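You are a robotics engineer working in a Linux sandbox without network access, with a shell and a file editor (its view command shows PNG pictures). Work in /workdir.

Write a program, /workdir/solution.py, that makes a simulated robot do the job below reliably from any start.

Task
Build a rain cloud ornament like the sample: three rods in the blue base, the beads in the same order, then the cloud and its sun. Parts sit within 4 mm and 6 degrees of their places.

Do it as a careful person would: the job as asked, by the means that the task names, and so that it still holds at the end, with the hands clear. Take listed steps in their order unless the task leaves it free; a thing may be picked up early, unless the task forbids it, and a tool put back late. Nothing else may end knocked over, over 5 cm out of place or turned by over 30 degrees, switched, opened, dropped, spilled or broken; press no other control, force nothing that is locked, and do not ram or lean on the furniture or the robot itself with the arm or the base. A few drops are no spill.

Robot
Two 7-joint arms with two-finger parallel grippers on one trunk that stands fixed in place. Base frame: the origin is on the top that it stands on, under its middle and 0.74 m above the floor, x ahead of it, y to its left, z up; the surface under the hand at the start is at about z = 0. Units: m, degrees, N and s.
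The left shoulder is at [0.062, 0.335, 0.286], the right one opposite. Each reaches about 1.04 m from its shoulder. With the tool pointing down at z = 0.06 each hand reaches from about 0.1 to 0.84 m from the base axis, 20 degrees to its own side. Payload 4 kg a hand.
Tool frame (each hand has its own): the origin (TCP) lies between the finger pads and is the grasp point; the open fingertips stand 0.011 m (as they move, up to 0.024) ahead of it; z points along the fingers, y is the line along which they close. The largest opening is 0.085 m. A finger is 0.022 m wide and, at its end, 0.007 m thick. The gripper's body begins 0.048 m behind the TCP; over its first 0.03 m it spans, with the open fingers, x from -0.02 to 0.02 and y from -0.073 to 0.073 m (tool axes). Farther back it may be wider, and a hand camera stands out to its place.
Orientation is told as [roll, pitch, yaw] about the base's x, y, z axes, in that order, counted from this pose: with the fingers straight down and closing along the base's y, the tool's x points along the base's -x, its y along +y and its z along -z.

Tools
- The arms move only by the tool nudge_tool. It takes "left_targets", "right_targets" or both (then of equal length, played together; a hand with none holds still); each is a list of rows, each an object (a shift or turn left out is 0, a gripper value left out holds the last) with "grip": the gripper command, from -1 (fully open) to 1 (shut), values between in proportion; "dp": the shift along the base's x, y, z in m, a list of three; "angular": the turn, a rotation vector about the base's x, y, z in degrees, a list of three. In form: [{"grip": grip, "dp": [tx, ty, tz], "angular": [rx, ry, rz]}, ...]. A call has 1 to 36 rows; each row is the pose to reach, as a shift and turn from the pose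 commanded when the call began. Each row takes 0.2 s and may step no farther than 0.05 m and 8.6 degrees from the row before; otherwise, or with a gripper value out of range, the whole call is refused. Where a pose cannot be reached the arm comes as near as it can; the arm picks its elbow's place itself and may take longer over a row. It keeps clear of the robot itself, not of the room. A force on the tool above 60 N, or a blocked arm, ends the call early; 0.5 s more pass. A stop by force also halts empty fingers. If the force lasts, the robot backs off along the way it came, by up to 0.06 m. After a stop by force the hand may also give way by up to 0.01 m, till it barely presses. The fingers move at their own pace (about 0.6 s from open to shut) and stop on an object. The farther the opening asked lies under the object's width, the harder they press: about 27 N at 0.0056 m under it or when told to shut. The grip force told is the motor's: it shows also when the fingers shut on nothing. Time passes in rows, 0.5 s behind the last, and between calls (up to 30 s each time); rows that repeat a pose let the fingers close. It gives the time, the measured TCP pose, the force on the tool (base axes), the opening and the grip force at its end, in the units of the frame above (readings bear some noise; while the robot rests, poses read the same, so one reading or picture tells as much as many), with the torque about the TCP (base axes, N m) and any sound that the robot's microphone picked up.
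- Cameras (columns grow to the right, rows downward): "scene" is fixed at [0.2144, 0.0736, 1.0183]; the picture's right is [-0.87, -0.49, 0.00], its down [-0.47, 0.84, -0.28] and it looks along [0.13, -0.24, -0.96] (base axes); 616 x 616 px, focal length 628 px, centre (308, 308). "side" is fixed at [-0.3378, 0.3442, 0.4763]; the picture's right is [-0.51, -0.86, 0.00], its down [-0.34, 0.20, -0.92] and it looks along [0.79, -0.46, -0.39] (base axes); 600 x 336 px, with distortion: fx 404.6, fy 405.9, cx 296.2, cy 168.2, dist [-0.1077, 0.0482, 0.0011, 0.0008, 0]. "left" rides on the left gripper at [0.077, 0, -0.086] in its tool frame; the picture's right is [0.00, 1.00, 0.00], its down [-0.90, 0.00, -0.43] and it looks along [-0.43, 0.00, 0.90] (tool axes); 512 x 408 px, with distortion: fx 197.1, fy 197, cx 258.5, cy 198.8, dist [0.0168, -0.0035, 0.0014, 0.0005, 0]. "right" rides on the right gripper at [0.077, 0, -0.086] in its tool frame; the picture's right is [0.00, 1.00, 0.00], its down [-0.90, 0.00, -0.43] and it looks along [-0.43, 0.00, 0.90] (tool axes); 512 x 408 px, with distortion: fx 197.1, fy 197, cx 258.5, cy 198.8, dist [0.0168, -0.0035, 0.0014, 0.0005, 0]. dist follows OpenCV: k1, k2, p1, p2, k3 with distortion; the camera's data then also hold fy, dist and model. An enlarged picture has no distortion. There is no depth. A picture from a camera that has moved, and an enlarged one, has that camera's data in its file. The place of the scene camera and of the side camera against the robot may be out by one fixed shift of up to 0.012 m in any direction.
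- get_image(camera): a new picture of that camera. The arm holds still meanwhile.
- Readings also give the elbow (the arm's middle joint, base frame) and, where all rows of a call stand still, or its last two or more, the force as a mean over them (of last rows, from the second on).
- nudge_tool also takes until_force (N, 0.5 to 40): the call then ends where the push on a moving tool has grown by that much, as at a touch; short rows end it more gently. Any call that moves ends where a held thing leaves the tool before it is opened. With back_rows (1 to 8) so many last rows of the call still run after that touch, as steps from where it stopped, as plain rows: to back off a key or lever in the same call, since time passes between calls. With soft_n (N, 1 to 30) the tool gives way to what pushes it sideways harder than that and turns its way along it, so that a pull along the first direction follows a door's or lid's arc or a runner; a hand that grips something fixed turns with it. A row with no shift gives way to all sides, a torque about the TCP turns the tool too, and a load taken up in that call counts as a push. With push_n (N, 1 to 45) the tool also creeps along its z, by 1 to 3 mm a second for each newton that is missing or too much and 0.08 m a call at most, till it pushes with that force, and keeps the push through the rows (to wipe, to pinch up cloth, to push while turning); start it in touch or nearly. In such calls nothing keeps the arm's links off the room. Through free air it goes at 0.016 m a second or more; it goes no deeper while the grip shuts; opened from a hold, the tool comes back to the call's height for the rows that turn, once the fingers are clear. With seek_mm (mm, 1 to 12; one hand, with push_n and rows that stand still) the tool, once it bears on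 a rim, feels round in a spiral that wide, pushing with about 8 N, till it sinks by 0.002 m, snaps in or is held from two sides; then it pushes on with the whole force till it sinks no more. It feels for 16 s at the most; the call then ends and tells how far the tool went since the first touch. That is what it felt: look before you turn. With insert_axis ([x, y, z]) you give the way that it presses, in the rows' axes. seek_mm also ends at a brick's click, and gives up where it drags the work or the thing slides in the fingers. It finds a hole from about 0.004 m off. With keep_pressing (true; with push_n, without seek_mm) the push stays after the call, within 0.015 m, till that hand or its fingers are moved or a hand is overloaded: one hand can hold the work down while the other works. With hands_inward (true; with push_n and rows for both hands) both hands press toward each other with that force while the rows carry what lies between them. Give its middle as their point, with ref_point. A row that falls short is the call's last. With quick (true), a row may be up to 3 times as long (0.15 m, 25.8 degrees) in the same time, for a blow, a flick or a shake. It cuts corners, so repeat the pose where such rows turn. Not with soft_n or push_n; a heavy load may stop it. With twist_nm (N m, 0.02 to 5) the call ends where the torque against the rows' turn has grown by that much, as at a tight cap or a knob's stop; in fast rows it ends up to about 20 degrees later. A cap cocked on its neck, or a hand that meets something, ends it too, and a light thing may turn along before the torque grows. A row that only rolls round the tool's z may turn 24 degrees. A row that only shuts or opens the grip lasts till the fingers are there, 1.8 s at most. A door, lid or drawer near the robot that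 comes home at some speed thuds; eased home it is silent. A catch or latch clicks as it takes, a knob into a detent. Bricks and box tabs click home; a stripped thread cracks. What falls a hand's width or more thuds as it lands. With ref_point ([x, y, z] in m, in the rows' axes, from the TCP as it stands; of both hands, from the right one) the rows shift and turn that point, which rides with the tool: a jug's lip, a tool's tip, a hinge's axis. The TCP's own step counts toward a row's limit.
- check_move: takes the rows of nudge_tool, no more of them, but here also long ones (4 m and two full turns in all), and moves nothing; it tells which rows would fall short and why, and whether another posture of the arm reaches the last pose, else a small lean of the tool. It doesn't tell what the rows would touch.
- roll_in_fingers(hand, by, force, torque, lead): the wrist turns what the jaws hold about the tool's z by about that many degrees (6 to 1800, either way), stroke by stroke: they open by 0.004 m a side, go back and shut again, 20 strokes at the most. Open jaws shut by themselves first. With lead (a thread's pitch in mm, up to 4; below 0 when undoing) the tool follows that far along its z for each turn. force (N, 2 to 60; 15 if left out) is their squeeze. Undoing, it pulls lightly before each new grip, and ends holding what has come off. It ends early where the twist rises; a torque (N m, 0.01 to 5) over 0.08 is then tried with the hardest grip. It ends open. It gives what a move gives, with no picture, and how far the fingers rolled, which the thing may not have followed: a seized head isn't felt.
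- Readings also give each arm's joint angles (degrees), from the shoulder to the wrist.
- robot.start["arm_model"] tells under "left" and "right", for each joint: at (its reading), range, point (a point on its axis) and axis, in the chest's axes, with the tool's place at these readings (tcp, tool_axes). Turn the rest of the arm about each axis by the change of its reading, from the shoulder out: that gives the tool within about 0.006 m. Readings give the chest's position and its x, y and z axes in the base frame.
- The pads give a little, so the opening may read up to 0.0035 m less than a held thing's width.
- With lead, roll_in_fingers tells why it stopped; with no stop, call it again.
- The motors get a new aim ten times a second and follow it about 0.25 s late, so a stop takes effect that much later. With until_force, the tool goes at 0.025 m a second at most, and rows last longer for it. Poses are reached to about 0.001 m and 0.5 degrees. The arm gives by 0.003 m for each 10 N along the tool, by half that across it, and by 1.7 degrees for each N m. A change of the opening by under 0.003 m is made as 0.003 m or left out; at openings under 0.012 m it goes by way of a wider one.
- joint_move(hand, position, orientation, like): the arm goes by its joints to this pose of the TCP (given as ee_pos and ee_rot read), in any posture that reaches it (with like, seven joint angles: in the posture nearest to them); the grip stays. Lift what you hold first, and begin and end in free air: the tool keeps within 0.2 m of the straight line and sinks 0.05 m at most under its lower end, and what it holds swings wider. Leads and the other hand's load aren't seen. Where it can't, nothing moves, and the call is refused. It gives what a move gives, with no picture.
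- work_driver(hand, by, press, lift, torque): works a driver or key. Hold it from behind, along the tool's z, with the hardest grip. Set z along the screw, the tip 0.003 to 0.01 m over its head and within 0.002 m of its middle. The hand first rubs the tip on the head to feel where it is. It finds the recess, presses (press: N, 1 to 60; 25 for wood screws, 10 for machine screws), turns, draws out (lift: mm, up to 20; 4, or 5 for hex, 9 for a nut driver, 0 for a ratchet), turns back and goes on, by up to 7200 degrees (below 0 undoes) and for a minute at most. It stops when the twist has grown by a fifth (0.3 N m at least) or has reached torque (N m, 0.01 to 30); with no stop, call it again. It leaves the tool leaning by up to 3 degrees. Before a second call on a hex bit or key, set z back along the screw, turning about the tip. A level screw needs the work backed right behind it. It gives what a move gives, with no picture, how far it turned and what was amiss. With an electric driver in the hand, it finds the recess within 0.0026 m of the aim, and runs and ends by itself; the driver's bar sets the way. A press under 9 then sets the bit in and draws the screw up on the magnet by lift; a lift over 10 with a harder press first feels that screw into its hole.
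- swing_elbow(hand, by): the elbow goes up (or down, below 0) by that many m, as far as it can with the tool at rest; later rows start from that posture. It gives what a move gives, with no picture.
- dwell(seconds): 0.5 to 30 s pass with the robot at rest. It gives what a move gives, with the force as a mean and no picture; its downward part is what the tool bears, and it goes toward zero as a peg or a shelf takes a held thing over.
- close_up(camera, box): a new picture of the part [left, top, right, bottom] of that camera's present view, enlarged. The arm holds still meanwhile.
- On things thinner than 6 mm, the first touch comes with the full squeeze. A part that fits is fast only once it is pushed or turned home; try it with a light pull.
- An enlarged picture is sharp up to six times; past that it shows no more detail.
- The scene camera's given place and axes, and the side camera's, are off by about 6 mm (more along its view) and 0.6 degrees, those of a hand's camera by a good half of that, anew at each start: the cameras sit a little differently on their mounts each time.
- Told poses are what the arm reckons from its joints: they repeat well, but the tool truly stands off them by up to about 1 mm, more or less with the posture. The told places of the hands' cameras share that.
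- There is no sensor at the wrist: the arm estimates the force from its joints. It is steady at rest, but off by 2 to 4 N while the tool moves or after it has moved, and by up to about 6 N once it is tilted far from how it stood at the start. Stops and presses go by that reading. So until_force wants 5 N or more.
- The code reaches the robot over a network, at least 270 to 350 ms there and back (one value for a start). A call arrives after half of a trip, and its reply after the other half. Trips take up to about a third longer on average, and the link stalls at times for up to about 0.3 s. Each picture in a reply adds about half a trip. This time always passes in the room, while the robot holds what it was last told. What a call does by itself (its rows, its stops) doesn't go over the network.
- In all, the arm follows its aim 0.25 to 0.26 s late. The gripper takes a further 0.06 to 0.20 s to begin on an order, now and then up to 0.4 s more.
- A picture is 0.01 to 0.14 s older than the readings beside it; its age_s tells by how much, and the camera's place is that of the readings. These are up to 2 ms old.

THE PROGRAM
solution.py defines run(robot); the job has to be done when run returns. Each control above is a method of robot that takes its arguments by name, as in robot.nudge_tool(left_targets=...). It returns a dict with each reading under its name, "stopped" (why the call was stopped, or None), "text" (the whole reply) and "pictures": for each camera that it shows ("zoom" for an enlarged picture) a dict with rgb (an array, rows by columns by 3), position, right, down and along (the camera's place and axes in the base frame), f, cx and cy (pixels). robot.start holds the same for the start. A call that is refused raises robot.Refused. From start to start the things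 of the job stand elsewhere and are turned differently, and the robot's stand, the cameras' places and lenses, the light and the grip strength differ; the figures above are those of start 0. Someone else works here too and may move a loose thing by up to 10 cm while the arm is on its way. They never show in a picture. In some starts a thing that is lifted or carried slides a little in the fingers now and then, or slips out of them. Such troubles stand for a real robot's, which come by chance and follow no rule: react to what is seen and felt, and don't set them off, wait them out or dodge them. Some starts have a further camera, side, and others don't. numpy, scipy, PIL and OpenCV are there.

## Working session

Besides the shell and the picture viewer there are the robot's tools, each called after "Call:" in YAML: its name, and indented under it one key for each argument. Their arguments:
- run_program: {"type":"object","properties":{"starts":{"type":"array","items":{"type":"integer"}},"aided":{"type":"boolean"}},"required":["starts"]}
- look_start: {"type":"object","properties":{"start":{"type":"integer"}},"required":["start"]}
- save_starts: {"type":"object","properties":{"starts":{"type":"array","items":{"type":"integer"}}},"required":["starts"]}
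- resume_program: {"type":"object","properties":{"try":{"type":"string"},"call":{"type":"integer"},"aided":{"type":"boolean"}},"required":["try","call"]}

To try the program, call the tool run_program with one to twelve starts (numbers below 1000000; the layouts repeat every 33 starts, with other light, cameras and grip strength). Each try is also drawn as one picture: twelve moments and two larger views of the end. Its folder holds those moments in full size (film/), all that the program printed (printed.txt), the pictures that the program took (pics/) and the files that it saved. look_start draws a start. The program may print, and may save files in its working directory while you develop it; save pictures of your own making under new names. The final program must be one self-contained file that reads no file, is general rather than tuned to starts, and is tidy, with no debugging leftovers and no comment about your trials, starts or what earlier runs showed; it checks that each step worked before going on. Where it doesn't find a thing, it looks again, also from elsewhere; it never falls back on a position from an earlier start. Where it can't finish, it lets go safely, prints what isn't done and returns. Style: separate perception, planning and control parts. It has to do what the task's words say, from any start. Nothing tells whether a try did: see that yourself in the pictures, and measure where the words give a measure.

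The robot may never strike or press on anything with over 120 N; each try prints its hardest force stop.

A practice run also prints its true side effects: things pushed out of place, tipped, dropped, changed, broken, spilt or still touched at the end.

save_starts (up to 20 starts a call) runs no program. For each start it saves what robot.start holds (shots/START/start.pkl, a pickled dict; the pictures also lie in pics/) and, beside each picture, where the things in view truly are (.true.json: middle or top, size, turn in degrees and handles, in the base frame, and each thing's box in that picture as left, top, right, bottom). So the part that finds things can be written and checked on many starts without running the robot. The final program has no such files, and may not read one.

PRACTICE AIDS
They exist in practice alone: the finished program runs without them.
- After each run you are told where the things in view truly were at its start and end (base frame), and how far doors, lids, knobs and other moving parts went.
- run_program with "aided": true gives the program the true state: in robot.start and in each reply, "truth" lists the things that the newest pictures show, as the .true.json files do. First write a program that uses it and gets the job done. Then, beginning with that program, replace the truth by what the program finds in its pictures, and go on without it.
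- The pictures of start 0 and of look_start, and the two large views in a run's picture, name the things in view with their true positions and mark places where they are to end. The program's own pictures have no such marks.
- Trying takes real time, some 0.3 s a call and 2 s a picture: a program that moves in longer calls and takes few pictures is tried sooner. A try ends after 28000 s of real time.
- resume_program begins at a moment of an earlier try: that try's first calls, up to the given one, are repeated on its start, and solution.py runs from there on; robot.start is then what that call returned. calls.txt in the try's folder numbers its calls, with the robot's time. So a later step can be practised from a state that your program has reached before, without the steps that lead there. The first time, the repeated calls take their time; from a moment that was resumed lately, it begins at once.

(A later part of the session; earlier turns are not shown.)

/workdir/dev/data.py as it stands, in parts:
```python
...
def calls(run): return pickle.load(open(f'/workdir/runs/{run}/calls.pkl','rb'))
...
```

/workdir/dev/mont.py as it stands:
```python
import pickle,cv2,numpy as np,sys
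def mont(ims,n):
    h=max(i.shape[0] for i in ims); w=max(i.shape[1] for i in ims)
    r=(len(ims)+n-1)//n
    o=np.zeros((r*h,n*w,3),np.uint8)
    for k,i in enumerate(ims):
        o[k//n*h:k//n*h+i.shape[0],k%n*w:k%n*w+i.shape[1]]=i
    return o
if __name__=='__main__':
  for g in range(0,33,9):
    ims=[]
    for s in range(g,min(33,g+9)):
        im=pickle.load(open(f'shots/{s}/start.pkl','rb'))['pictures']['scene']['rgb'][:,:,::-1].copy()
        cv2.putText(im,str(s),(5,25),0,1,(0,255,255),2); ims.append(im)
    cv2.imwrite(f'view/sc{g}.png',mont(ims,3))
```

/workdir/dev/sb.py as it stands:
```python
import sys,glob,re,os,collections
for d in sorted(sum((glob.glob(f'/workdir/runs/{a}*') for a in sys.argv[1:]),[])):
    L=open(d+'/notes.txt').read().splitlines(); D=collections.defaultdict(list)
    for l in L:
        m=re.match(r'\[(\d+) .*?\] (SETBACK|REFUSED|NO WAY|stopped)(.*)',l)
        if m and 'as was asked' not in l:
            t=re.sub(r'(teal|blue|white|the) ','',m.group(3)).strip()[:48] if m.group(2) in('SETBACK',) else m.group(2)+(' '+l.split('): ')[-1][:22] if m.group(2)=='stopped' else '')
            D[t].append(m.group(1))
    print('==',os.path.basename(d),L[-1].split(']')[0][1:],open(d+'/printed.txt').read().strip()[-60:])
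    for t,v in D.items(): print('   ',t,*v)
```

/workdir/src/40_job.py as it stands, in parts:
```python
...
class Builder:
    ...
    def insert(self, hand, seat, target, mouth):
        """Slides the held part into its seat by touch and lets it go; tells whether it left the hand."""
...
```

```bash
cd /workdir && cat src/12_scene.py
```

```text
def colours(tones):
    """Which of these tones are blue, teal, warm (like wood), yellow (brass and sun) or plain grey."""
    red, green, blue = np.moveaxis(tones, -1, 0)
    cool = np.maximum(green, blue) - red > 0.27
    return {"blue": cool & (blue - green > 0.1), "teal": cool & (blue - green <= 0.1),
            "warm": red - blue > 0.19, "yellow": green - blue - 1.5 * np.abs(red - green) > 0.19,
            "grey": ~cool & (red - blue < 0.1) & (red < np.log(245))}


def colour_cast(views, known):
    """The tint of the grey table, as the commonest near-grey tint at known points of it."""
    tones = np.vstack([view.tones(known[None])[0, view.frames(known)] + view.camera.cast for view in views])
    tints = tones - tones[:, 1:2]
    warmth = tints[:, 0] - tints[:, 2]
    cast = np.zeros(3)
    for window in (0.35, 0.2, 0.12, 0.08, 0.06):
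        cast = np.median(tints[np.abs(warmth - (cast[0] - cast[2])) < window], axis=0)
    return cast


CELL = 4 * MM
PLAN = np.dstack(np.meshgrid(np.arange(-0.32, 1.0, CELL), np.arange(-1.0, 0.9, CELL), 0.0))


def plan_share(views, colour, height):
    """For each cell of the table plan at a height, the share of its views that see this colour."""
    votes, seen = np.zeros((2, *PLAN.shape[:2]), np.float32)
    for view in views:
        framed = view.frames(PLAN + height * UP, 1)
        votes += framed & colours(view.tones(PLAN + height * UP))[colour]
        seen += framed
    return votes / np.maximum(seen, 1)


def open_table(view, known):
    """Points that span the grey area in a view that joins known points of the table with no edge between."""
    tones = cv2.GaussianBlur(np.log(view.rgb + 8), (0, 0), 1.2) - view.camera.cast
    steps = cv2.morphologyEx(tones, cv2.MORPH_GRADIENT, np.ones((5, 5))).max(axis=2)
    even = steps < max(0.06, 2.5 * np.median(steps))
    grey = colours(cv2.blur(tones, (7, 7)))["grey"]
    regions = np.float32(ndimage.label(ndimage.binary_erosion(even & grey, iterations=4))[0])
    seeds = np.bincount(np.int32(sample_at(regions, view.project(known[None]))[0]))
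    table = np.isin(sample_at(regions, view.project(PLAN)), np.flatnonzero(seeds[1:] > 20) + 1)
    margin = 0.035
    core = ndimage.distance_transform_edt(table) * CELL > margin
    if not core.any():
        return np.empty((0, 2))
    return (cv2.convexHull(np.float32(PLAN[core][:, :2])) + circle(0, 0, margin + 2 * CELL, 24)).reshape(-1, 2)


def outline(points):
    """The sides of the convex area around points, each as its normal and distance."""
    corners = cv2.approxPolyDP(cv2.convexHull(np.float32(points)), 0.004, True)[:, 0]
    normals = unit(np.roll(corners, -1, axis=0) - corners)[:, ::-1] * [1, -1]
    return np.c_[normals, (normals * corners).sum(axis=1)]


def peaks(scores, floor, spacing):
    """The cells of the local maxima above a floor, best first."""
    cells = np.argwhere((scores > floor) & (scores >= ndimage.maximum_filter(scores, 2 * spacing + 1)))
    kept = []
    for cell in sorted(map(tuple, cells), key=lambda cell: -scores[cell]):
        if all(np.abs(np.subtract(cell, other)).max() > spacing for other in kept):
            kept.append(cell)
    return kept


def patches(share, half_sizes):
    """The likeliest poses on the table of a rectangle that stands out in a plan of one colour."""
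    span = int(length(np.array(half_sizes)) / CELL) + 5
    offsets = np.dstack(np.meshgrid(*[np.arange(-span, span + 1) * CELL] * 2))
    yaws, scores = np.arange(0, 180, 7.5), []
    for yaw in yaws:
        beyond = (np.abs(offsets @ turn(z=yaw)[:2, :2]) - half_sizes).max(axis=2)
        inside, around = beyond <= 0, (beyond > CELL) & (beyond < 4 * CELL)
        scores.append(cv2.filter2D(share, -1, inside / inside.sum() - around / around.sum()))
    best = np.argmax(scores, axis=0)
    return [shift(*PLAN[cell]) @ turn(z=yaws[best[cell]]) for cell in peaks(np.max(scores, axis=0), 0.2, 6)[:30]]


def bead_colour(pose, views):
    """The colour that most of a bead's flanks show."""
    votes = {"white": 0.0, "blue": 0.0, "teal": 0.0}
    middle = place(pose, (0, 0, 13 * MM))
    for view in views:
        ring = middle + circle(0, 0, 6 * MM, 16) @ view.pose[:3, :2].T
        seen = colours(view.tones(ring[None])[0])
        seen["white"] = ~seen["blue"] & ~seen["teal"]
        for colour in votes:
            votes[colour] += (seen[colour] & view.shows(ring)).sum()
    return max(votes, key=votes.get)


def lettered_side(pose, views):
    """-1 or 1 for the long side of a base that bears the lettering; 0 where the views don't tell."""
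    evidence = 0.0
    for side, view in itertools.product((-1, 1), views):
        face = place(pose, (grid((50, 5), 1, np.eye(3)[::2]) + (0, side * 36, 15)) * MM)
        squareness = side * unit(view.pose[:3, 3] - face.mean(axis=0)) @ pose[:3, 1]
        if squareness > 0.25 and view.shows(face).all():
            red = view.tones(face[None])[0, :, 0]
            low, high = np.percentile(red, (15, 85))
            evidence += side * squareness * np.clip((high - low - 0.4) / 0.15, -1, 1)
    return int(np.sign(evidence)) if abs(evidence) > 0.2 else 0


def locate_bead(centre, floor, views, reach, step):
    """The best match of a bead near a point, be it upright, upside down or on its side."""
    upright = shift(centre[0], centre[1], floor)
    standing, lying = Freedom((50, 50, 1), (1, 1, 0.1)), Freedom((50, 50, 1), (4, 4, 20))
    ways = [([upright], standing, 0.04), ([upright @ shift(z=BEAD_HEIGHT) @ turn(x=180)], standing, -0.04)]
    ways += [([upright @ turn(z=yaw) @ rest for yaw in range(0, 360, 10)], lying, 0)
             for rest in RESTS["bead"][1:] + ODD_RESTS["bead"]]
    matches = [(locate(SHAPES["bead"], guesses, views, freedom, reach, step), odds) for guesses, freedom, odds in ways]
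    return max(matches, key=lambda pair: pair[0].quality + pair[1])[0]


def locate_fallen(kind, spot, view):
    """The best match of a part that rests in any way, or leans on something, in front of a spot."""
    reach, step, yaws = {"rod": (66, 3, range(0, 180, 4)), "cloud": (65, 5, range(0, 360, 10)),
                         "sun": (24, 1.5, range(0, 360, 8))}[kind]
    toward = (view.pose[:3, 3] - spot) * (1, 1, 0) / (view.pose[2, 3] - spot[2])
    matches = []
    for rest in RESTS[kind] + ODD_RESTS.get(kind, []):
        foot = shift(*(spot + toward * Thing(kind, rest).middle[2]))
        match = locate(SHAPES[kind], [foot @ turn(z=yaw) @ rest for yaw in yaws], [view], FALLEN, reach * MM, step * MM)
        core = thing_balls(kind, match.pose)[:, :3]
        fitting = view.frames(core) if kind == "cloud" else colours(view.tones(core[None]))["yellow"]
        match.quality *= min(1.2 if kind == "sun" else 1, 2.5 * fitting.mean())
        matches.append(match)
    return max(matches, key=lambda match: match.quality)


def pin_down(kind, pose, views):
    """The exact match of a fallen part, from a rough pose and close views from two places."""
    def turned(axis, angles):
        return [swung(pose, Thing(kind, pose).middle, angle * axis) for angle in angles]

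    shape, sight = SHAPES[kind], unit(Thing(kind, pose).middle - views[0].pose[:3, 3])
    guesses = turned(pose[:3, 1], range(0, 360, 5)) if kind == "sun" else turned(UP, np.arange(-15, 16, 1.5))
    pose = locate(shape, guesses, views[:1], FALLEN, 0.024, 1.2 * MM, views[0].tool[:3, :2].T).pose
    along = pose[:3, 0 if kind == "cloud" else 2]
    across = pose[:3, 0] if kind == "sun" else unit(np.cross(sight, along))
    pose = locate(shape, turned(across, range(-28, 29, 4)), views, FALLEN,
                  (0.04, 0.05 * (kind == "rod")), 1.2 * MM, np.array([sight, along])).pose
    return max((refine(shape, guess, views, FALLEN, (5 * depth * sight + 1.5 * slide * along) * MM, 1.5 * MM)
                for guess in turned(across, (-4, 0, 4)) for depth in (-1, 0, 1) for slide in (-1, 0, 1)),
               key=lambda match: match.quality)


def crosswise(load):
    """Whether a load is a rod held across the fingers, where the camera can't see it swing."""
    return load.kind == "rod" and abs(load.pose[2, 2]) < 0.75


def locate_held(load, views, sag):
    """The match, in the tool frame, of a held thing that may have turned, and slid down by sag or more."""
    shape, slide, aside, swing, tips = {"bead": ("bead", 8, 5, 15, (-8, 0, 8)), "cloud": ("cloud", 12, 5, 10, (0,)),
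                                        "rod": ("rod ends", 10, 0.3, 0.2 if crosswise(load) else 9, (0,)),
                                        "sun": ("sun", 12, 5, 10, (0,))}[load.kind]
    tool = views[-1].tool
    for view in views:
        view.tool = tool  # the load rides with the camera; only the background differs
    downhill = turn(y=bearing(-tool[2, [2, 0]]))
    pivot = tool @ shift(*(load.middle + (0, 0, 0.012)) / 2) @ downhill
    guesses = [pivot @ turn(tip, angle) @ shift(z=sag + slide * 0.6 * MM) @ inverse(pivot) @ tool @ load.pose
               for angle in np.linspace(-swing, swing, 27 // len(tips)) for tip in tips]
    squareness = 0.5 + max(tips) / 2
    freedom = Freedom((aside, 1, 20), (squareness, swing / 3, squareness), pivot)
    match = locate(SHAPES[shape], guesses, views, freedom, (aside * MM, slide * MM), 0.7 * MM, pivot[:3, [0, 2]].T)
    if load.kind == "bead" and match.quality < 0.7:  # it can also roll between the pads
        guesses = [swung(match.pose, pivot[:3, 3], spin) for spin in grid(8, 8, pivot[:3, :2].T)]
        match = max(match, locate(SHAPES[shape], guesses, views, freedom, 3 * MM, 0.7 * MM, pivot[:3, :3].T),
                    key=lambda found: found.quality)
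    match.pose = inverse(tool) @ match.pose
    return match


SUPPORTS = ("board", "holder", "base")


class Scene:
    """What is known of the table: its things, the robot's fixed parts and the room's outline."""

    # Colour, height and half sizes (mm) by which each large thing shows in the table plan.
    PATCHES = {"sample": ("blue", 60, (75, 36)), "base": ("blue", 22, (75, 36)), "holder": ("warm", 18, (85, 65)),
               "board": ("warm", 9, (75, 75)), "cloud": ("warm", 42, (62, 6))}
    COUNTS = {"sample": 1, "base": 1, "holder": 1, "board": 1, "cloud": 1, "sun": 1, "rod": 3, "bead": 9}

    def __init__(self, fixed, open_points):
        self.fixed, self.things, self.open_points = fixed, [], open_points

    def all(self, *kinds):
        return [thing for thing in self.things if thing.kind in kinds]

    def one(self, kind):
        return next(iter(self.all(kind)), None)

    def loose(self, kind, colour=None):
        return [thing for thing in self.all(kind) if thing.seat is None and colour in (None, thing.colour)]

    def near(self, point, kinds, distance):
        """The things of some kinds, but for fitted parts, within a distance of a point; nearest first."""
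        gaps = {thing: Room(thing_solids([thing]), NO_WALLS).gaps(point[None, None], 0.0)[0]
                for thing in self.all(*kinds) if thing.seat is None}
        return [thing for thing in sorted(gaps, key=gaps.get) if gaps[thing] < distance]

    def forget(self, thing):
        """Drops a thing, and what rests on it, from what is known."""
        riders = [part for part in self.all("bead", "rod", "sun") if part.seat is None
                  and thing in self.near(part.pose[:3, 3], SUPPORTS, 0.01)]
        self.things = [other for other in self.things if other is not thing and other not in riders]

    def add(self, thing):
        """Takes in a thing. Beads that were placed without knowing that it may bear them are dropped."""
        self.things.append(thing)
        for bead in self.loose("bead"):
            if thing in self.near(bead.middle, SUPPORTS, 0.012):
                self.forget(bead)
        self.update(thing, thing.pose)
        self.widen(place(thing.pose, SHAPES[thing.kind].edges[::5, 0])[:, :2])

    def update(self, thing, pose):
        """Moves a thing, and the parts fitted to it."""
        thing.pose = pose
        if thing.lean > 45 and thing.kind != "bead":
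            self._settle(thing)
        for part in self.fitted() if thing.kind == "base" else ():
            part.pose = pose @ part.seat

    def _settle(self, thing):
        """Levels a lying thing that is close to its floor all over, and keeps it from sinking in."""
        def heights():
            balls = thing_balls(thing.kind, thing.pose)
            return balls[:, 2] - balls[:, 3] - self.floor(balls[:, :3])

        if np.abs(heights()).max() < 5 * MM:
            along, normal = thing.pose[:3, 2], thing.pose[:3, 1]
            top = UP - along * along[2] if thing.kind == "rod" else normal * np.sign(normal[2])
            thing.pose = swung(thing.pose, thing.middle, np.degrees(np.cross(top, UP)))
            thing.pose = raised(thing.pose, -heights().min())
        thing.pose = raised(thing.pose, np.clip(-heights().min(), 0, 4 * MM))

    def widen(self, points):
        self.open_points = cv2.convexHull(np.float32(np.r_[self.open_points, points]))[:, 0]

    def map_table(self, views):
        """Widens the open area by what these views show of the table."""
        for view in views * 2:
            self.widen(open_table(view, self.table_points()))

    def table_points(self):
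        return PLAN[::3, ::3][self.on_table(PLAN[::3, ::3], -0.04)]

    def room(self, without=(), extra=(), leeway=0.0):
        """Walls are taken to rise wherever the open table ends, except at the robot's own back."""
        walls = outline(self.open_points)
        walls[:, 2] += leeway + 0.15 * (walls[:, 0] < -0.5)
        solids = thing_solids([thing for thing in self.things if thing not in without])
        return Room(self.fixed + solids + list(extra), walls)

    def floor(self, points):
        """The height of what a loose thing would rest on at each point."""
        height = np.zeros(np.shape(points)[:-1])
        for pose, half, rounding in thing_solids(self.all(*SUPPORTS)):
            if not rounding:
                over = (np.abs(place(inverse(pose), points))[..., :2] < half[:2]).all(axis=-1)
                height = np.maximum(height, over * (pose[2, 3] + half[2]))
        return height

    def on_table(self, points, margin):
        sides = outline(self.open_points)
        return (points[..., :2] @ sides[:, :2].T < sides[:, 2] + margin).all(axis=-1)

    def in_sight(self, point, view, without=()):
        """Whether a point is in a view with nothing known in front of it."""
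        sight = np.linspace(point, view.pose[:3, 3], 80)[None]
        return view.shows(point[None])[0] and self.room(without, leeway=1).gaps(sight, 0.0)[0] > 2 * MM

    def round_spots(self, views):
        """The middles of whatever looks like a bead and is nothing known, likeliest first."""
        cells = np.dstack(np.meshgrid(*[np.arange(PLAN[0, 0, k], PLAN[-1, -1, k], CELL / 2) for k in (0, 1)], 0.0))
        cells[..., 2] = self.floor(cells) + 12 * MM
        on_table, roundness = self.on_table(cells, 0.15), np.zeros(cells.shape[:2])
        for view in views:
            framed = view.frames(cells) & on_table
            roundness[framed] = np.maximum(roundness[framed], ball_scores(view, cells[framed], 12.4 * MM))
        spots = [cells[cell] for cell in peaks(roundness, 0.42, 4)[:60]]
        return [spot for spot in spots if any(self.in_sight(spot, view) for view in views)]

    def large_spots(self, kind, views):
        """Rough matches for a large thing that stands on the table, best first."""
        colour, height, half_sizes = self.PATCHES[kind]
        spots = [patch for patch in patches(plan_share(views, colour, height * MM), np.multiply(half_sizes, MM))
                 if not self.near(patch[:3, 3], self.PATCHES, 5 * MM)
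                 and any(self.in_sight(place(patch, (0, 0, height * MM)), view, self.fitted()) for view in views)]
        matches = [locate(SHAPES[kind], [spot @ turn(z=flip + yaw) for flip in (0, 180) for yaw in range(-9, 10, 3)],
                          views, RESTING, 0.021, 3 * MM) for spot in spots[:5]]
        return best_first(match for match in matches if not self.near(match.pose[:3, 3], self.PATCHES, 5 * MM))

    def fallen_spots(self, kind, views):
        """Rough matches, best first, for a fallen part: it is sought where edges of nothing known gather."""
        cells, matches = PLAN + (self.floor(PLAN)[..., None] + 6 * MM) * UP, []
        for view in (view.without_edges(self.things) for view in views):
            marks = view.crests * np.minimum(view.contrast / 12, 1) ** 2
            if kind != "cloud":
                marks *= ndimage.binary_dilation(colours(np.log(view.rgb + 8) - view.camera.cast)["yellow"])
            density = sample_at(cv2.GaussianBlur(marks, (0, 0), 14), view.project(cells)) * self.on_table(cells, 0.0)
            spots = [cells[cell] for cell in peaks(density, 0.008, 9) if self.in_sight(cells[cell], view)]
            matches += [locate_fallen(kind, spot, view) for spot in spots[:3]]
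        return best_first(match for match in matches if not self.near(Thing(kind, match.pose).middle, ["sample"], MM))

    def fitted(self):
        return [thing for thing in self.things if thing.seat is not None]


def ball_scores(view, centres, radius):
    """How well the outline of a ball at each centre lies on the edges of a view."""
    if not len(centres):
        return np.zeros(0)
    sight = unit(centres - view.pose[:3, 3])
    down = unit(np.cross(sight, view.pose[:3, 0]))
    right = np.cross(down, sight)
    field, scores = view.spread_edges(1.7), np.zeros(len(centres))
    for x, y in circle(0, 0, 1, 14):
        pixels = np.clip(np.rint(view.project(centres + radius * (x * right + y * down))), 0, view.size - 1).astype(int)
        scores += field[pixels[:, 1], pixels[:, 0]] @ (x * x - y * y, 2 * x * y)
    return scores / 14


def calibrate(view):
    """Sets a camera's seat on its hand from a view of the open fingers; tells whether that worked."""
    camera = view.pose
    view.screens = view.screens[:0]
    guesses = [shift(*(camera[:3, 2] * depth)) @ view.tool for depth in np.arange(-14, 15, 2) * MM]
    match = locate(SHAPES["fingers"], guesses, [view], Freedom((5, 5, 7), (0.5, 0.5, 0.5), camera),
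                   0.012, 0.8 * MM, camera[:3, :2].T)
    if match.quality > 0.6:
        view.camera.mount = inverse(match.pose) @ camera
    return match.quality > 0.6
```

```bash
cd /workdir && python dev/sb.py 026 | tail -40; cat dev/log.sh; cat dev/why.py; cat dev/mock.py; cat dev/resume.py
```

```text
== 026_start131 462 t=868 cpu=84 Not done: blue bead (no blue bead was found), cloud, sun
    bead has turned in fingers 155
    stopped the held thing left th 345
    left arm did not get through 345
== 026_start135 381 t=686 cpu=35 The ornament is built.
    bead is not where it was 195
== 026_start138 525 t=952 cpu=53 The ornament is built.
    fingers met something on their way to bead 312 324 343 355 374 393 411 423 441
== 026_start146 453 t=976 cpu=619 Not done: cloud (the cloud is out of the hands' reach), sun
    stopped the held thing left th 339
    left arm did not get through 339
    cloud is out of hands' reach 357 369 381 393 405 417 429 441 453
== 026_start147 379 t=650 cpu=43 The ornament is built.
    bead is not where it was 145
== 026_start161 388 t=636 cpu=37 The ornament is built.
    fingers did not close on bead 153
== 026_start164 432 t=882 cpu=79 The ornament is built.
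    stopped the held thing left th 279 380
    right arm did not get through 279
    cloud did not come along 380
== 026_start197 473 t=857 cpu=60 The ornament is built.
#!/bin/bash
grep -v "  near\|  bead\|scan \|as was asked${4:+\\|$4}" /workdir/runs/$1/notes.txt | awk -F'[][ ]' -v a=$2 -v b=$3 '$2>=a && $2<=b' | sed 's/ t=[0-9]* cpu=[0-9]*//' | cut -c1-120
import sys; sys.path.insert(0,'dev')
from mock import *
def at(run,i):
    c=calls(run); st,_,op=logged(run); sc=[n['scene'] for n in c[i]['notes'] if 'scene' in n][0]
    return builder(st,[S.Thing(*t) for t in sc],op)
def why(b,thing,goals):
    for h in b.hands:
        room=b.arms.room(h,[thing])
        for hold in S.holds(thing):
            tools=thing.pose@S.likenesses(thing.kind)@S.inverse(hold.pose); sp=S.Space(h.arm,S.hand_balls(hold.width+.009),room)
            j=h.arm.joints(tools); ok=h.arm.slack(j)>0; g=sp.gaps(j); g2=sp.behind_fingers().gaps(j)
            c=S.descent_costs(sp,tools,S.PICK_RISE,h.posture())
            print(h.name,round(hold.cost,1),'slant',round(S.angle_between(tools[0][:3,2],-S.UP)),'ik',ok.sum(),'gap',(g[ok].max()*1000).round(1) if ok.any() else None,'roomy',(g2[ok].max()*1000).round(1) if ok.any() else None,'pick',c.min().round(1),'put',round(S.plan_put(h.arm,room,hold.pose,hold.width,goals,h.posture())[0],1))
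import sys,os,time; sys.path.insert(0,'/workdir/dev')
from data import *
import lay
from scipy.spatial.transform import Rotation
S=src(); LOG=[]; S.note=lambda *a,**k:LOG.append(' '.join(map(str,a)))
class Mock:
    class Refused(Exception): pass
    def __init__(s,start):
        s.start=dict(start); s.start.setdefault('stopped',None); s.st={k:v for k,v in s.start.items() if k!='pictures'}; s.width=0; s.deg=0
    def joint_move(s,hand,position,orientation,like):
        s.deg+=np.abs(np.subtract(like,s.st[hand+'_joint angles'])).max()
        s.st.update({hand+'_ee_pos':position,hand+'_ee_rot':orientation,hand+'_joint angles':like}); return dict(s.st)
    def nudge_tool(s,**a):
        for h in s.hands:
            r=a.get(h.name+'_targets')
            if r:
                p=S.shift(*(h.aim[:3,3]+r[-1]['dp']))@S.turn(*r[-1]['angular'])@S.shift(*-h.aim[:3,3])@h.aim
                s.st[h.name+'_ee_pos']=p[:3,3]; s.st[h.name+'_ee_rot']=Rotation.from_matrix((p@S.TOOL_DOWN)[:3,:3]).as_euler('xyz',degrees=True)
                j=h.arm.joints(p)[0]; j[6]+=360*round((h.joints[4]+h.joints[6]-j[4]-j[6])/360); s.st[h.name+'_joint angles']=j
                if 'grip' in r[0]: s.st[h.name+'_grip_width']=(1-r[0]['grip'])/2*.085 if r[0]['grip']<1 else s.width
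        return dict(s.st)
    def get_image(s,camera): return {'pictures':{camera:dict(rgb=np.zeros((408,512,3)),f=197,cx=256,cy=204)}}
def logged(run):
    c=calls(run); ns=[n for x in c for n in x['notes'] if 'things' in n]; n=next((n for n in ns if len(n['things'])==18),ns[-1])
    first=[m for m in ns if not any(t[3] is not None for t in m['things'])][-1]
    return c[0]['reply'],[S.Thing(*t) for t in n['things']],first['open']
def builder(start,things,open_points):
    r=Mock(start); b=S.Builder(r); r.hands=b.hands; L=b.lookout
    b.scene.things=list(things); b.scene.open_points=open_points
    for h in b.hands: h.view_of=lambda *a:None; b.arms.draw_in(h)
    L.first_survey=lambda:None; L.search=lambda *a:None
    L.read_sample=lambda:([['blue','white','teal'],['teal','blue','white'],['white','teal','blue']],-1)
    L.orient_base=L.measure=L.check_around=lambda *a:None; L.measure_load=lambda *a:True
    L.measure_mouth=lambda *a:np.eye(4); L.shows_seated=lambda *a:True; L.inspect=lambda s:s if len(s)>1 else []
    take=b.take
    def t(hand,plan,goals):
        choose=b.choose
        def ch(*a,**k):
            c=choose(*a,**k)
            if c: r.width=c[1].hold.width-0.001
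            return c
        b.choose=ch
        try: return take(hand,plan,goals)
        finally: b.choose=choose
    b.take=t
    def ins(hand,seat,target,mouth): hand.move(target@S.inverse(hand.load.pose)); b.let_go(hand,max(seat.entry+.014-(target-b.scene.one('base').pose@seat.pose)[2,3],.055)); return True
    b.insert=ins
    return b
def plot(scene,name='a',extra=()):
    im=np.full((700,900,3),255,np.uint8); P=lambda p:np.int32(np.c_[450-np.array(p)[:,1]*600,520-np.array(p)[:,0]*600])
    cv2.polylines(im,[P(scene.open_points)],True,(0,160,0))
    for pose,half,rd in scene.fixed+S.thing_solids(scene.things)+list(extra):
        c=S.place(pose,np.array(list(__import__('itertools').product(*[(-h,h) for h in half]))))[:,:2]
        cv2.polylines(im,[cv2.convexHull(P((c[:,None]+S.circle(0,0,rd,12)).reshape(-1,2)))],True,(0,0,0))
    return im
if __name__=='__main__':
    for d in sorted(sum((glob.glob(f'/workdir/runs/{a}') for a in sys.argv[1:]),[])):
        LOG.clear(); t0=time.time(); b=builder(*logged(os.path.basename(d))); left=b.build()
        print(os.path.basename(d),round(time.time()-t0),left[:1],'picks',sum(l.startswith('grip') for l in LOG),'maxcost',max(float(l.split(' slant')[0].split()[-1]) for l in LOG if l.startswith('PLAN')),sorted({l[:60] for l in LOG if l.startswith(('SETBACK','NO WAY'))})[:3],flush=True)
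import sys,base64,os; sys.path.insert(0,'/workdir/dev')
from data import *
run,i=sys.argv[1],int(sys.argv[2]); c=calls(run); N=[n for x in c[:i+1] for n in x['notes']]
st=dict(things=[n for n in N if 'scene' in n][-1]['scene'],open=[n for n in N if 'open' in n][-1]['open'],cams={n['hand']:(n['mount'],n['cast']) for n in N if 'mount' in n})
open('/workdir/dev/job_resume.py','w').write(f'''

import base64 as _b, pickle as _p
_st = _p.loads(_b.b64decode({base64.b64encode(pickle.dumps(st))!r}))
def _build(self):
    self.scene.things = [Thing(*t) for t in _st['things']]; self.scene.open_points = _st['open']
    for h in self.hands: h.camera.mount, h.camera.cast = _st['cams'][h.name]
    order = [['blue','white','teal'],['teal','blue','white'],['white','teal','blue']]
    self.front, self.oriented_base, self.lookout.surveyed, self.lookout.bead_colours = -1, self.scene.one('base'), True, Counter(sum(order, []))
    seats = plan_seats(order); todo = []
    for s in seats:
        t = next((t for t in self.scene.fitted() if t.kind == s.kind and np.allclose(t.seat, s.pose)), None)
        if t: t.seat = s.pose
        else: todo.append(s)
    spot = min(self.hands, key=lambda hand: hand.pose[2, 3]).pose[:3, 3] * (1, 1, 0)
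    self.recover(); self.lookout.search([todo[0].kind], spot)
    for s in todo[:{int(os.environ.get('SEATS',99))}]:
        trouble = self.fill(s)
        if trouble: return [f"{{s}} ({{trouble}})"]
    return []
Builder.build = _build
''')
os.system('/workdir/build.sh dev dev/job_resume.py')
```

```bash
cd /workdir && dev/log.sh 026_start131 300 400 | head -60; sed -n 340,348p runs/026_start131/calls.txt | cut -c1-260; echo; dev/log.sh 026_start138 295 470 | head -80
```

```text
[303] insert white bead lift 4 depth 103.5 short 0.5 True
[306] seated? white bead 0.76 67 [-0.4  0.5  0.3] [0.4 0.4 0.4]
[306] PLAN teal bead left 4.3 slant 12 open 0.041 [-123.   147.2   11.9]
[314] measure teal bead 0.86 74 [ 0.1 -0.1 -0.2] z -0.8 lean 1
[317] grip 0.024 [-0.  -0.5 -0.2]
[322] held teal bead 0.85 72 [-1.2  0.1 -1.1] [-0.4 -0.4 -0.5] w 0.024
[324] measure base 0.83 112 [ 0.2  0.3 -0. ] z -0.1 lean 0
[325] mouth rod 0.69 35 [-0.9 -0.   0. ]
[329] insert teal bead lift 30 depth 51.1 short -0.1 True
[332] seated? teal bead 0.77 65 [-1.  -0.   0.4] [-0.   0.2  0.1]
[332] PLAN blue bead left 15.1 slant 29 open 0.046140780039514016 [-73.  218.    9.9]
[339] measure blue bead 0.72 62 [ 0.3 -0.7  0. ] z 14.5 lean 109
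[342] grip 0.0295 [-0.2  0.3  0.2]
[345] stopped joint_move stopped (left hand): the held thing left the tool; the commanded pose is now the measured one
[345] SETBACK the left arm did not get through
340 603.5 s nudge_tool
341 606.2 s nudge_tool
342 607.6 s nudge_tool
343 609.2 s nudge_tool
344 611.8 s joint_move
345 615.0 s joint_move
346 621.9 s joint_move
347 626.0 s joint_move
348 630.1 s joint_move

[295] held teal bead 0.81 73 [-0.5 -0.1 -0.9] [ 0.1 -0.4  1.2] w 0.024
[297] measure base 0.85 65 [-0.3 -0.1 -0. ] z 1.5 lean 0
[298] mouth rod 0.88 38 [-0.4 -0.5 -0. ]
[302] insert teal bead lift 30 depth 51.1 short -0.1 True
[305] seated? teal bead 0.78 55 [-0.5  0.7 -0. ] [-0.7 -0.1  0.1]
[305] PLAN blue bead right 8.6 slant 24 open 0.041 [-51.   66.5  12.3]
[310] measure blue bead 0.93 68 [-0.5  0.2  0.4] z 0.2 lean 0
[312] SETBACK the fingers met something on their way to the blue bead
[317] PLAN blue bead right 8.5 slant 24 open 0.034 [-50.5  66.4  12.5]
[322] measure blue bead 0.92 74 [-0.6  0.6  0.5] z 0.4 lean 0
[324] SETBACK the fingers met something on their way to the blue bead
[333] PLAN blue bead right 9.0 slant 24 open 0.034 [-51.4  65.3  12.5]
[341] measure blue bead 0.9 74 [0.9 1.9 0.5] z 0.5 lean 0
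[343] SETBACK the fingers met something on their way to the blue bead
[348] PLAN blue bead right 8.5 slant 24 open 0.034 [-50.3  66.4  12.4]
[353] measure blue bead 0.9 74 [-0.5  0.6  0.5] z 0.4 lean 0
[355] SETBACK the fingers met something on their way to the blue bead
[364] PLAN blue bead right 8.7 slant 24 open 0.034 [-51.2  65.8  12.4]
[372] measure blue bead 0.92 74 [0.  0.6 0.2] z 0.2 lean 0
[374] SETBACK the fingers met something on their way to the blue bead
[383] PLAN blue bead right 8.4 slant 24 open 0.034 [-50.5  66.1  12.4]
[391] measure blue bead 0.9 74 [-0.6  0.9  0.3] z 0.2 lean 0
[393] SETBACK the fingers met something on their way to the blue bead
[401] PLAN blue bead right 8.8 slant 24 open 0.034 [-50.6  65.6  12.4]
[409] measure blue bead 0.91 74 [-0.2  1.2  0.2] z 0.1 lean 0
[411] SETBACK the fingers met something on their way to the blue bead
[416] PLAN blue bead right 8.4 slant 24 open 0.034 [-50.7  66.5  12.4]
[421] measure blue bead 0.91 74 [-0.1  0.2  0.2] z 0.1 lean 0
[423] SETBACK the fingers met something on their way to the blue bead
[431] PLAN blue bead right 8.4 slant 24 open 0.034 [-50.9  66.3  12.2]
[439] measure blue bead 0.91 74 [-0.3  0.7  0.8] z 0.5 lean 0
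[441] SETBACK the fingers met something on their way to the blue bead
[449] PLAN blue bead right 8.4 slant 24 open 0.034 [-51.   66.2  12.4]
[457] measure blue bead 0.9 74 [-0.2  0.6  0.2] z 0.0 lean 0
[460] grip 0.0232 [-0.   0.3  0.4]
[466] held blue bead 0.8 70 [-1.7  0.1  0.9] [ 0.3 -0.8  2.6] w 0.0232
[468] measure base 0.88 116 [-0.6  0.3 -0.7] z 0.7 lean 0
[469] mouth rod 0.75 34 [-0.8  1.4 -0. ]
```

```bash
cd /workdir && cat dev/data.py; python - <<'E'
import sys; sys.path.insert(0,'dev')
from data import *
c=calls('026_start138')
for i in (310,311,312,323,324,458,459,460):
    x=c[i]; r=x['reply']
    print(i,x.keys() if i==310 else '',x.get('name'),r.get('stopped'),r.get('right_ee_pos'),r.get('right_ee_rot'),r.get('right_wrist_force'),r.get('right_moment'),r.get('right_joint angles'))
E
```

```text
import pickle,glob,os,cv2,sys,numpy as np,importlib.util
sys.path.insert(0,'/workdir/dev')
from mont import mont
np.set_printoptions(precision=2,suppress=True,linewidth=200)
KN={'ornament base':'base','raindrop bead':'bead','brass rod':'rod','plywood cloud':'cloud','plywood sun':'sun','sample ornament':'sample','rod holder':'holder','bead board':'board'}
def pics(run,tags=None):
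    d=f'/workdir/runs/{run}'; c=pickle.load(open(d+'/calls.pkl','rb'))
    fs=sorted((f for f in glob.glob(d+'/pics/*.png') if not os.path.basename(f).startswith('000')),key=lambda f:int(os.path.basename(f).split('_')[0]))
    out=[]; k=0
    for i,x in enumerate(c[1:],1):
        for name,p in x['reply'].get('pictures',{}).items():
            n={}
            for m in x['notes']: n.update(m)
            if k<len(fs) and (tags is None or n.get('tag') in tags or i in tags):
                p=dict(p,rgb=cv2.imread(fs[k])[:,:,::-1].copy()); out.append(dict(n,i=i,pic=p,truth=x['reply'].get('truth'),file=fs[k]))
            k+=1
    return out
def sheet(items,n,k=1,name='a'):
    ims=[]
    for e in items:
        im,lab=e if isinstance(e,tuple) else (e['pic']['rgb'],f"{e['i']} {e.get('tag','')}")
        im=cv2.resize(np.ascontiguousarray(im[:,:,::-1]),None,fx=k,fy=k,interpolation=cv2.INTER_AREA); cv2.putText(im,lab,(4,14),0,0.45,(0,0,255),1); ims.append(im)
    cv2.imwrite(f'/workdir/view/{name}.png',mont(ims,n))
def src(*names):
    import types
    m=types.ModuleType('S'); sys.modules['S']=m
    for n in names or sorted(glob.glob('/workdir/src/*.py')):
        exec(compile(open(n).read(),n,'exec'),m.__dict__)
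    return m
def overlay(S,view,items,k=1,raw=None):
    im=cv2.resize(np.clip(view.rgb if raw is None else raw,0,255).astype(np.uint8),None,fx=k,fy=k,interpolation=cv2.INTER_CUBIC)
    for shape,pose in items:
        p,d=S.visible_edges(shape,pose,view)
        if not len(p): continue
        px,n,db=S.drawn(view,pose,p,d); m,c=S.nearest_edges(view,px,n,db,2.5)
        for q,mm,cc in zip(px,m,c):
            cv2.circle(im,tuple(int(v) for v in ((q+.5)*k-.5)*8),8,(0,255,0) if cc>.5 and abs(mm)<1.5 else (255,0,0),-1,cv2.LINE_AA,3)
    return im
def tpose(S,t):
    c=t['centre']; return S.shift(c[0],c[1],t['foot_top_z'][0])@S.turn(z=t['yaw'])
def tru(e,kind): return [t for t in e['truth'] if KN[t['name']]==kind]
def refcam(S,s,h):
    x=pickle.load(open('/workdir/dev/mv.pkl','rb'))[s,h]; return S.Camera(S.MOUNT@S.shift(*x[:3]/1000)@S.turn(*x[3:6]),np.zeros(3))
def rect(S,view,pose,u,v,ur,vr,res,step=10,outline=None):
    U,V=np.meshgrid(np.arange(ur[0],ur[1],res),np.arange(vr[1],vr[0],-res))
    im=S.sample_at(view.rgb,view.project(S.place(pose,(U[...,None]*np.array(u)+V[...,None]*np.array(v))/1000))).astype(np.uint8); g=im.copy()
    for a in range(int(np.ceil(ur[0]/step))*step,ur[1],step):
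        x=int(round((a-ur[0])/res)); cv2.line(g,(x,0),(x,9999),(0,255,0),1)
        for i in(im,g): cv2.putText(i,str(a),(x+1,10),0,0.33,(255,0,0),1)
    for a in range(int(np.ceil(vr[0]/step))*step,vr[1],step):
        y=int(round((vr[1]-a)/res)); cv2.line(g,(0,y),(9999,y),(0,255,0),1)
        for i in(im,g): cv2.putText(i,str(a),(1,y-1),0,0.33,(255,0,0),1)
    im=cv2.addWeighted(im,0.78,g,0.22,0)
    if outline is not None:
        for p in outline: cv2.circle(im,(int((p[0]-ur[0])/res*8),int((vr[1]-p[1])/res*8)),8,(255,0,0),-1,cv2.LINE_AA,3)
    return im
def old(run,n):
    import json
    f=glob.glob(f'/workdir/runs/{run}/pics/{n:03d}_*.json')[0]; p=json.load(open(f)); p['rgb']=cv2.imread(f[:-4]+'png')[:,:,::-1].copy(); return p
def calls(run): return pickle.load(open(f'/workdir/runs/{run}/calls.pkl','rb'))
def views(S,run,idx=None):
    c=calls(run); out=[]
    for e in pics(run,idx):
        if 'mount' in e:
            e['view']=S.View(e['pic'],S.Camera(e['mount'],e['cast']),e['opening'],e['tcp']); e['fits']=[n['fit'] for n in c[e['i']]['notes'] if 'fit' in n]; out.append(e)
    return out
def show(S,run,idx,n=3,k=0.8,name='a',plain=False):
    sheet([(overlay(S,e['view'],[] if plain else [(S.SHAPES[a],b) for a,b in e['fits']],1,e['pic']['rgb']),str(e['i'])) for e in views(S,run,idx)],n,k,name)
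def shows(S,pairs,n=3,k=0.8,name='a'):
    sheet([(overlay(S,e['view'],[(S.SHAPES[a],b) for a,b in e['fits']],1,e['pic']['rgb']),f"{run} {e['i']}") for run,idx in pairs for e in views(S,run,idx)],n,k,name)
310 dict_keys(['name', 'args', 'reply', 'notes']) close_up None None None None None None
311  nudge_tool None [-0.0478, 0.0715, 0.0643] [0.1, 24.1, 60.0] [0.2, -0.1, 2.0] [0.23, -0.12, -0.09] [92.1, 46.0, -4.4, 91.9, -12.0, 62.6, 151.7]
312  nudge_tool None [-0.0477, 0.0714, 0.0634] [0.1, 24.0, 60.0] [0.4, -0.1, 2.1] [0.26, -0.16, -0.05] [92.1, 46.0, -4.5, 92.0, -12.0, 62.4, 151.7]
323  nudge_tool None [-0.0474, 0.0722, 0.0643] [0.1, -23.5, -120.1] [-0.5, -0.5, 3.4] [0.31, -0.52, -0.15] [93.9, 45.5, -1.9, 92.3, -13.5, 62.4, -27.1]
324  nudge_tool None [-0.0472, 0.0721, 0.0635] [0.1, -23.4, -120.1] [-0.4, -0.6, 3.6] [0.29, -0.49, -0.16] [93.9, 45.6, -1.9, 92.4, -13.5, 62.2, -27.1]
458  nudge_tool None [-0.0481, 0.0722, 0.0651] [-0.2, -23.5, -119.9] [-0.5, -0.1, 4.4] [0.47, -0.39, -0.25] [93.8, 45.4, -2.0, 92.3, -13.7, 62.3, -26.8]
459  nudge_tool None [-0.0484, 0.0722, 0.0289] [-0.2, -23.5, -119.9] [0.5, 0.4, 3.7] [0.33, -0.18, -0.23] [93.6, 49.2, -2.4, 93.1, -13.9, 57.8, -25.9]
460  nudge_tool None [-0.0484, 0.0721, 0.0287] [-0.2, -23.5, -119.9] [0.5, 0.4, 3.6] [0.33, -0.19, -0.23] [93.6, 49.2, -2.3, 93.1, -13.8, 57.8, -25.9]
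```

```bash
cd /workdir && python - <<'E'
import sys; sys.path.insert(0,'dev')
from data import *
c=calls('026_start138')
for i in (311,312,324,343,459):
    x=c[i]; r=x['reply']
    print(i,r['text'][:700].replace('\n',' | ')); print()
E
```

```text
311 clock: 516.2 | left_ee_pos: [0.3469, 0.2533, 0.6629] | left_ee_rot: [0.1, 27.9, 165.0] | left_wrist_force: [1.7, -0.9, -0.8] | left_moment: [-0.04, 0.12, 0.13] | left_grip_width: 0.0315 | left_gripper_force: 0.1 | left_joint angles: [16.7, -7.9, 1.5, 49.8, 0.1, 110.2, 0.0] | left_elbow: [0.0059, 0.352, 0.7031] | right_ee_pos: [-0.0478, 0.0715, 0.0643] | right_ee_rot: [0.1, 24.1, 60.0] | right_wrist_force: [0.2, -0.1, 2.0] | right_moment: [0.23, -0.12, -0.09] | right_grip_width: 0.0415 | right_gripper_force: 0.1 | right_joint angles: [92.1, 46.0, -4.4, 91.9, -12.0, 62.6, 151.7] | right_elbow: [0.0538, -0.0278, 0.579] | right joints allow a turn about the tool's z of: [80.0, -10.0] | chest position: [-0.0001, -0.0002, 0.2858] | ch

312 clock: 517.2 | left_ee_pos: [0.3469, 0.2533, 0.6628] | left_ee_rot: [0.1, 27.9, 165.0] | left_wrist_force: [1.8, -0.9, -0.7] | left_moment: [-0.03, 0.13, 0.14] | left_grip_width: 0.0315 | left_gripper_force: 0.3 | left_joint angles: [16.7, -7.9, 1.5, 49.8, 0.2, 110.2, 0.0] | left_elbow: [0.0059, 0.352, 0.7031] | right_ee_pos: [-0.0477, 0.0714, 0.0634] | right_ee_rot: [0.1, 24.0, 60.0] | right_wrist_force: [0.4, -0.1, 2.1] | right_moment: [0.26, -0.16, -0.05] | right_grip_width: 0.0415 | right_gripper_force: 0.0 | right_joint angles: [92.1, 46.0, -4.5, 92.0, -12.0, 62.4, 151.7] | right_elbow: [0.0538, -0.0278, 0.579] | right hand out of reach, approached as far as the arm can: row 1 (row 1: the arm would meet the robot's body

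324 clock: 538.4 | left_ee_pos: [0.3469, 0.2533, 0.6629] | left_ee_rot: [0.1, 27.9, 165.0] | left_wrist_force: [1.8, -0.9, -0.9] | left_moment: [-0.05, 0.11, 0.13] | left_grip_width: 0.0315 | left_gripper_force: 0.1 | left_joint angles: [16.6, -7.9, 1.5, 49.8, 0.2, 110.2, 0.0] | left_elbow: [0.0059, 0.352, 0.7031] | right_ee_pos: [-0.0472, 0.0721, 0.0635] | right_ee_rot: [0.1, -23.4, -120.1] | right_wrist_force: [-0.4, -0.6, 3.6] | right_moment: [0.29, -0.49, -0.16] | right_grip_width: 0.0415 | right_gripper_force: 0.1 | right_joint angles: [93.9, 45.6, -1.9, 92.4, -13.5, 62.2, -27.1] | right_elbow: [0.045, -0.0301, 0.581] | right hand out of reach, approached as far as the arm can: row 2 (row 2: the arm would meet the robot's b

343 clock: 580.8 | left_ee_pos: [0.3471, 0.253, 0.6625] | left_ee_rot: [0.1, 27.8, 164.8] | left_wrist_force: [0.4, -0.5, -3.2] | left_moment: [-0.05, -0.18, 0.1] | left_grip_width: 0.0315 | left_gripper_force: 0.1 | left_joint angles: [16.0, -7.9, 1.2, 49.9, -0.1, 110.2, 0.4] | left_elbow: [0.006, 0.3509, 0.7032] | right_ee_pos: [-0.0483, 0.0715, 0.0623] | right_ee_rot: [0.2, -23.5, -120.2] | right_wrist_force: [-0.6, 0.2, 2.2] | right_moment: [0.15, -0.37, -0.15] | right_grip_width: 0.0415 | right_gripper_force: 0.0 | right_joint angles: [93.6, 45.7, -2.4, 92.4, -13.2, 62.0, -27.5] | right_elbow: [0.0461, -0.0288, 0.5801] | right hand out of reach, approached as far as the arm can: row 2 (row 2: the arm would meet the robot's 

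459 clock: 833.3 | left_ee_pos: [0.3472, 0.2529, 0.6633] | left_ee_rot: [-0.1, 27.9, 165.0] | left_wrist_force: [1.0, 1.2, -0.7] | left_moment: [-0.2, 0.0, -0.09] | left_grip_width: 0.0315 | left_gripper_force: 0.0 | left_joint angles: [17.5, -7.9, 1.8, 49.8, 0.7, 110.2, -0.3] | left_elbow: [0.0073, 0.352, 0.703] | right_ee_pos: [-0.0484, 0.0722, 0.0289] | right_ee_rot: [-0.2, -23.5, -119.9] | right_wrist_force: [0.5, 0.4, 3.7] | right_moment: [0.33, -0.18, -0.23] | right_grip_width: 0.0345 | right_gripper_force: 0.1 | right_joint angles: [93.6, 49.2, -2.4, 93.1, -13.9, 57.8, -25.9] | right_elbow: [0.046, -0.0118, 0.5611] | right joints allow a turn about the tool's z of: [60.0, -200.0] | chest position: [-0.0001, -0.0002, 0.2858]
```

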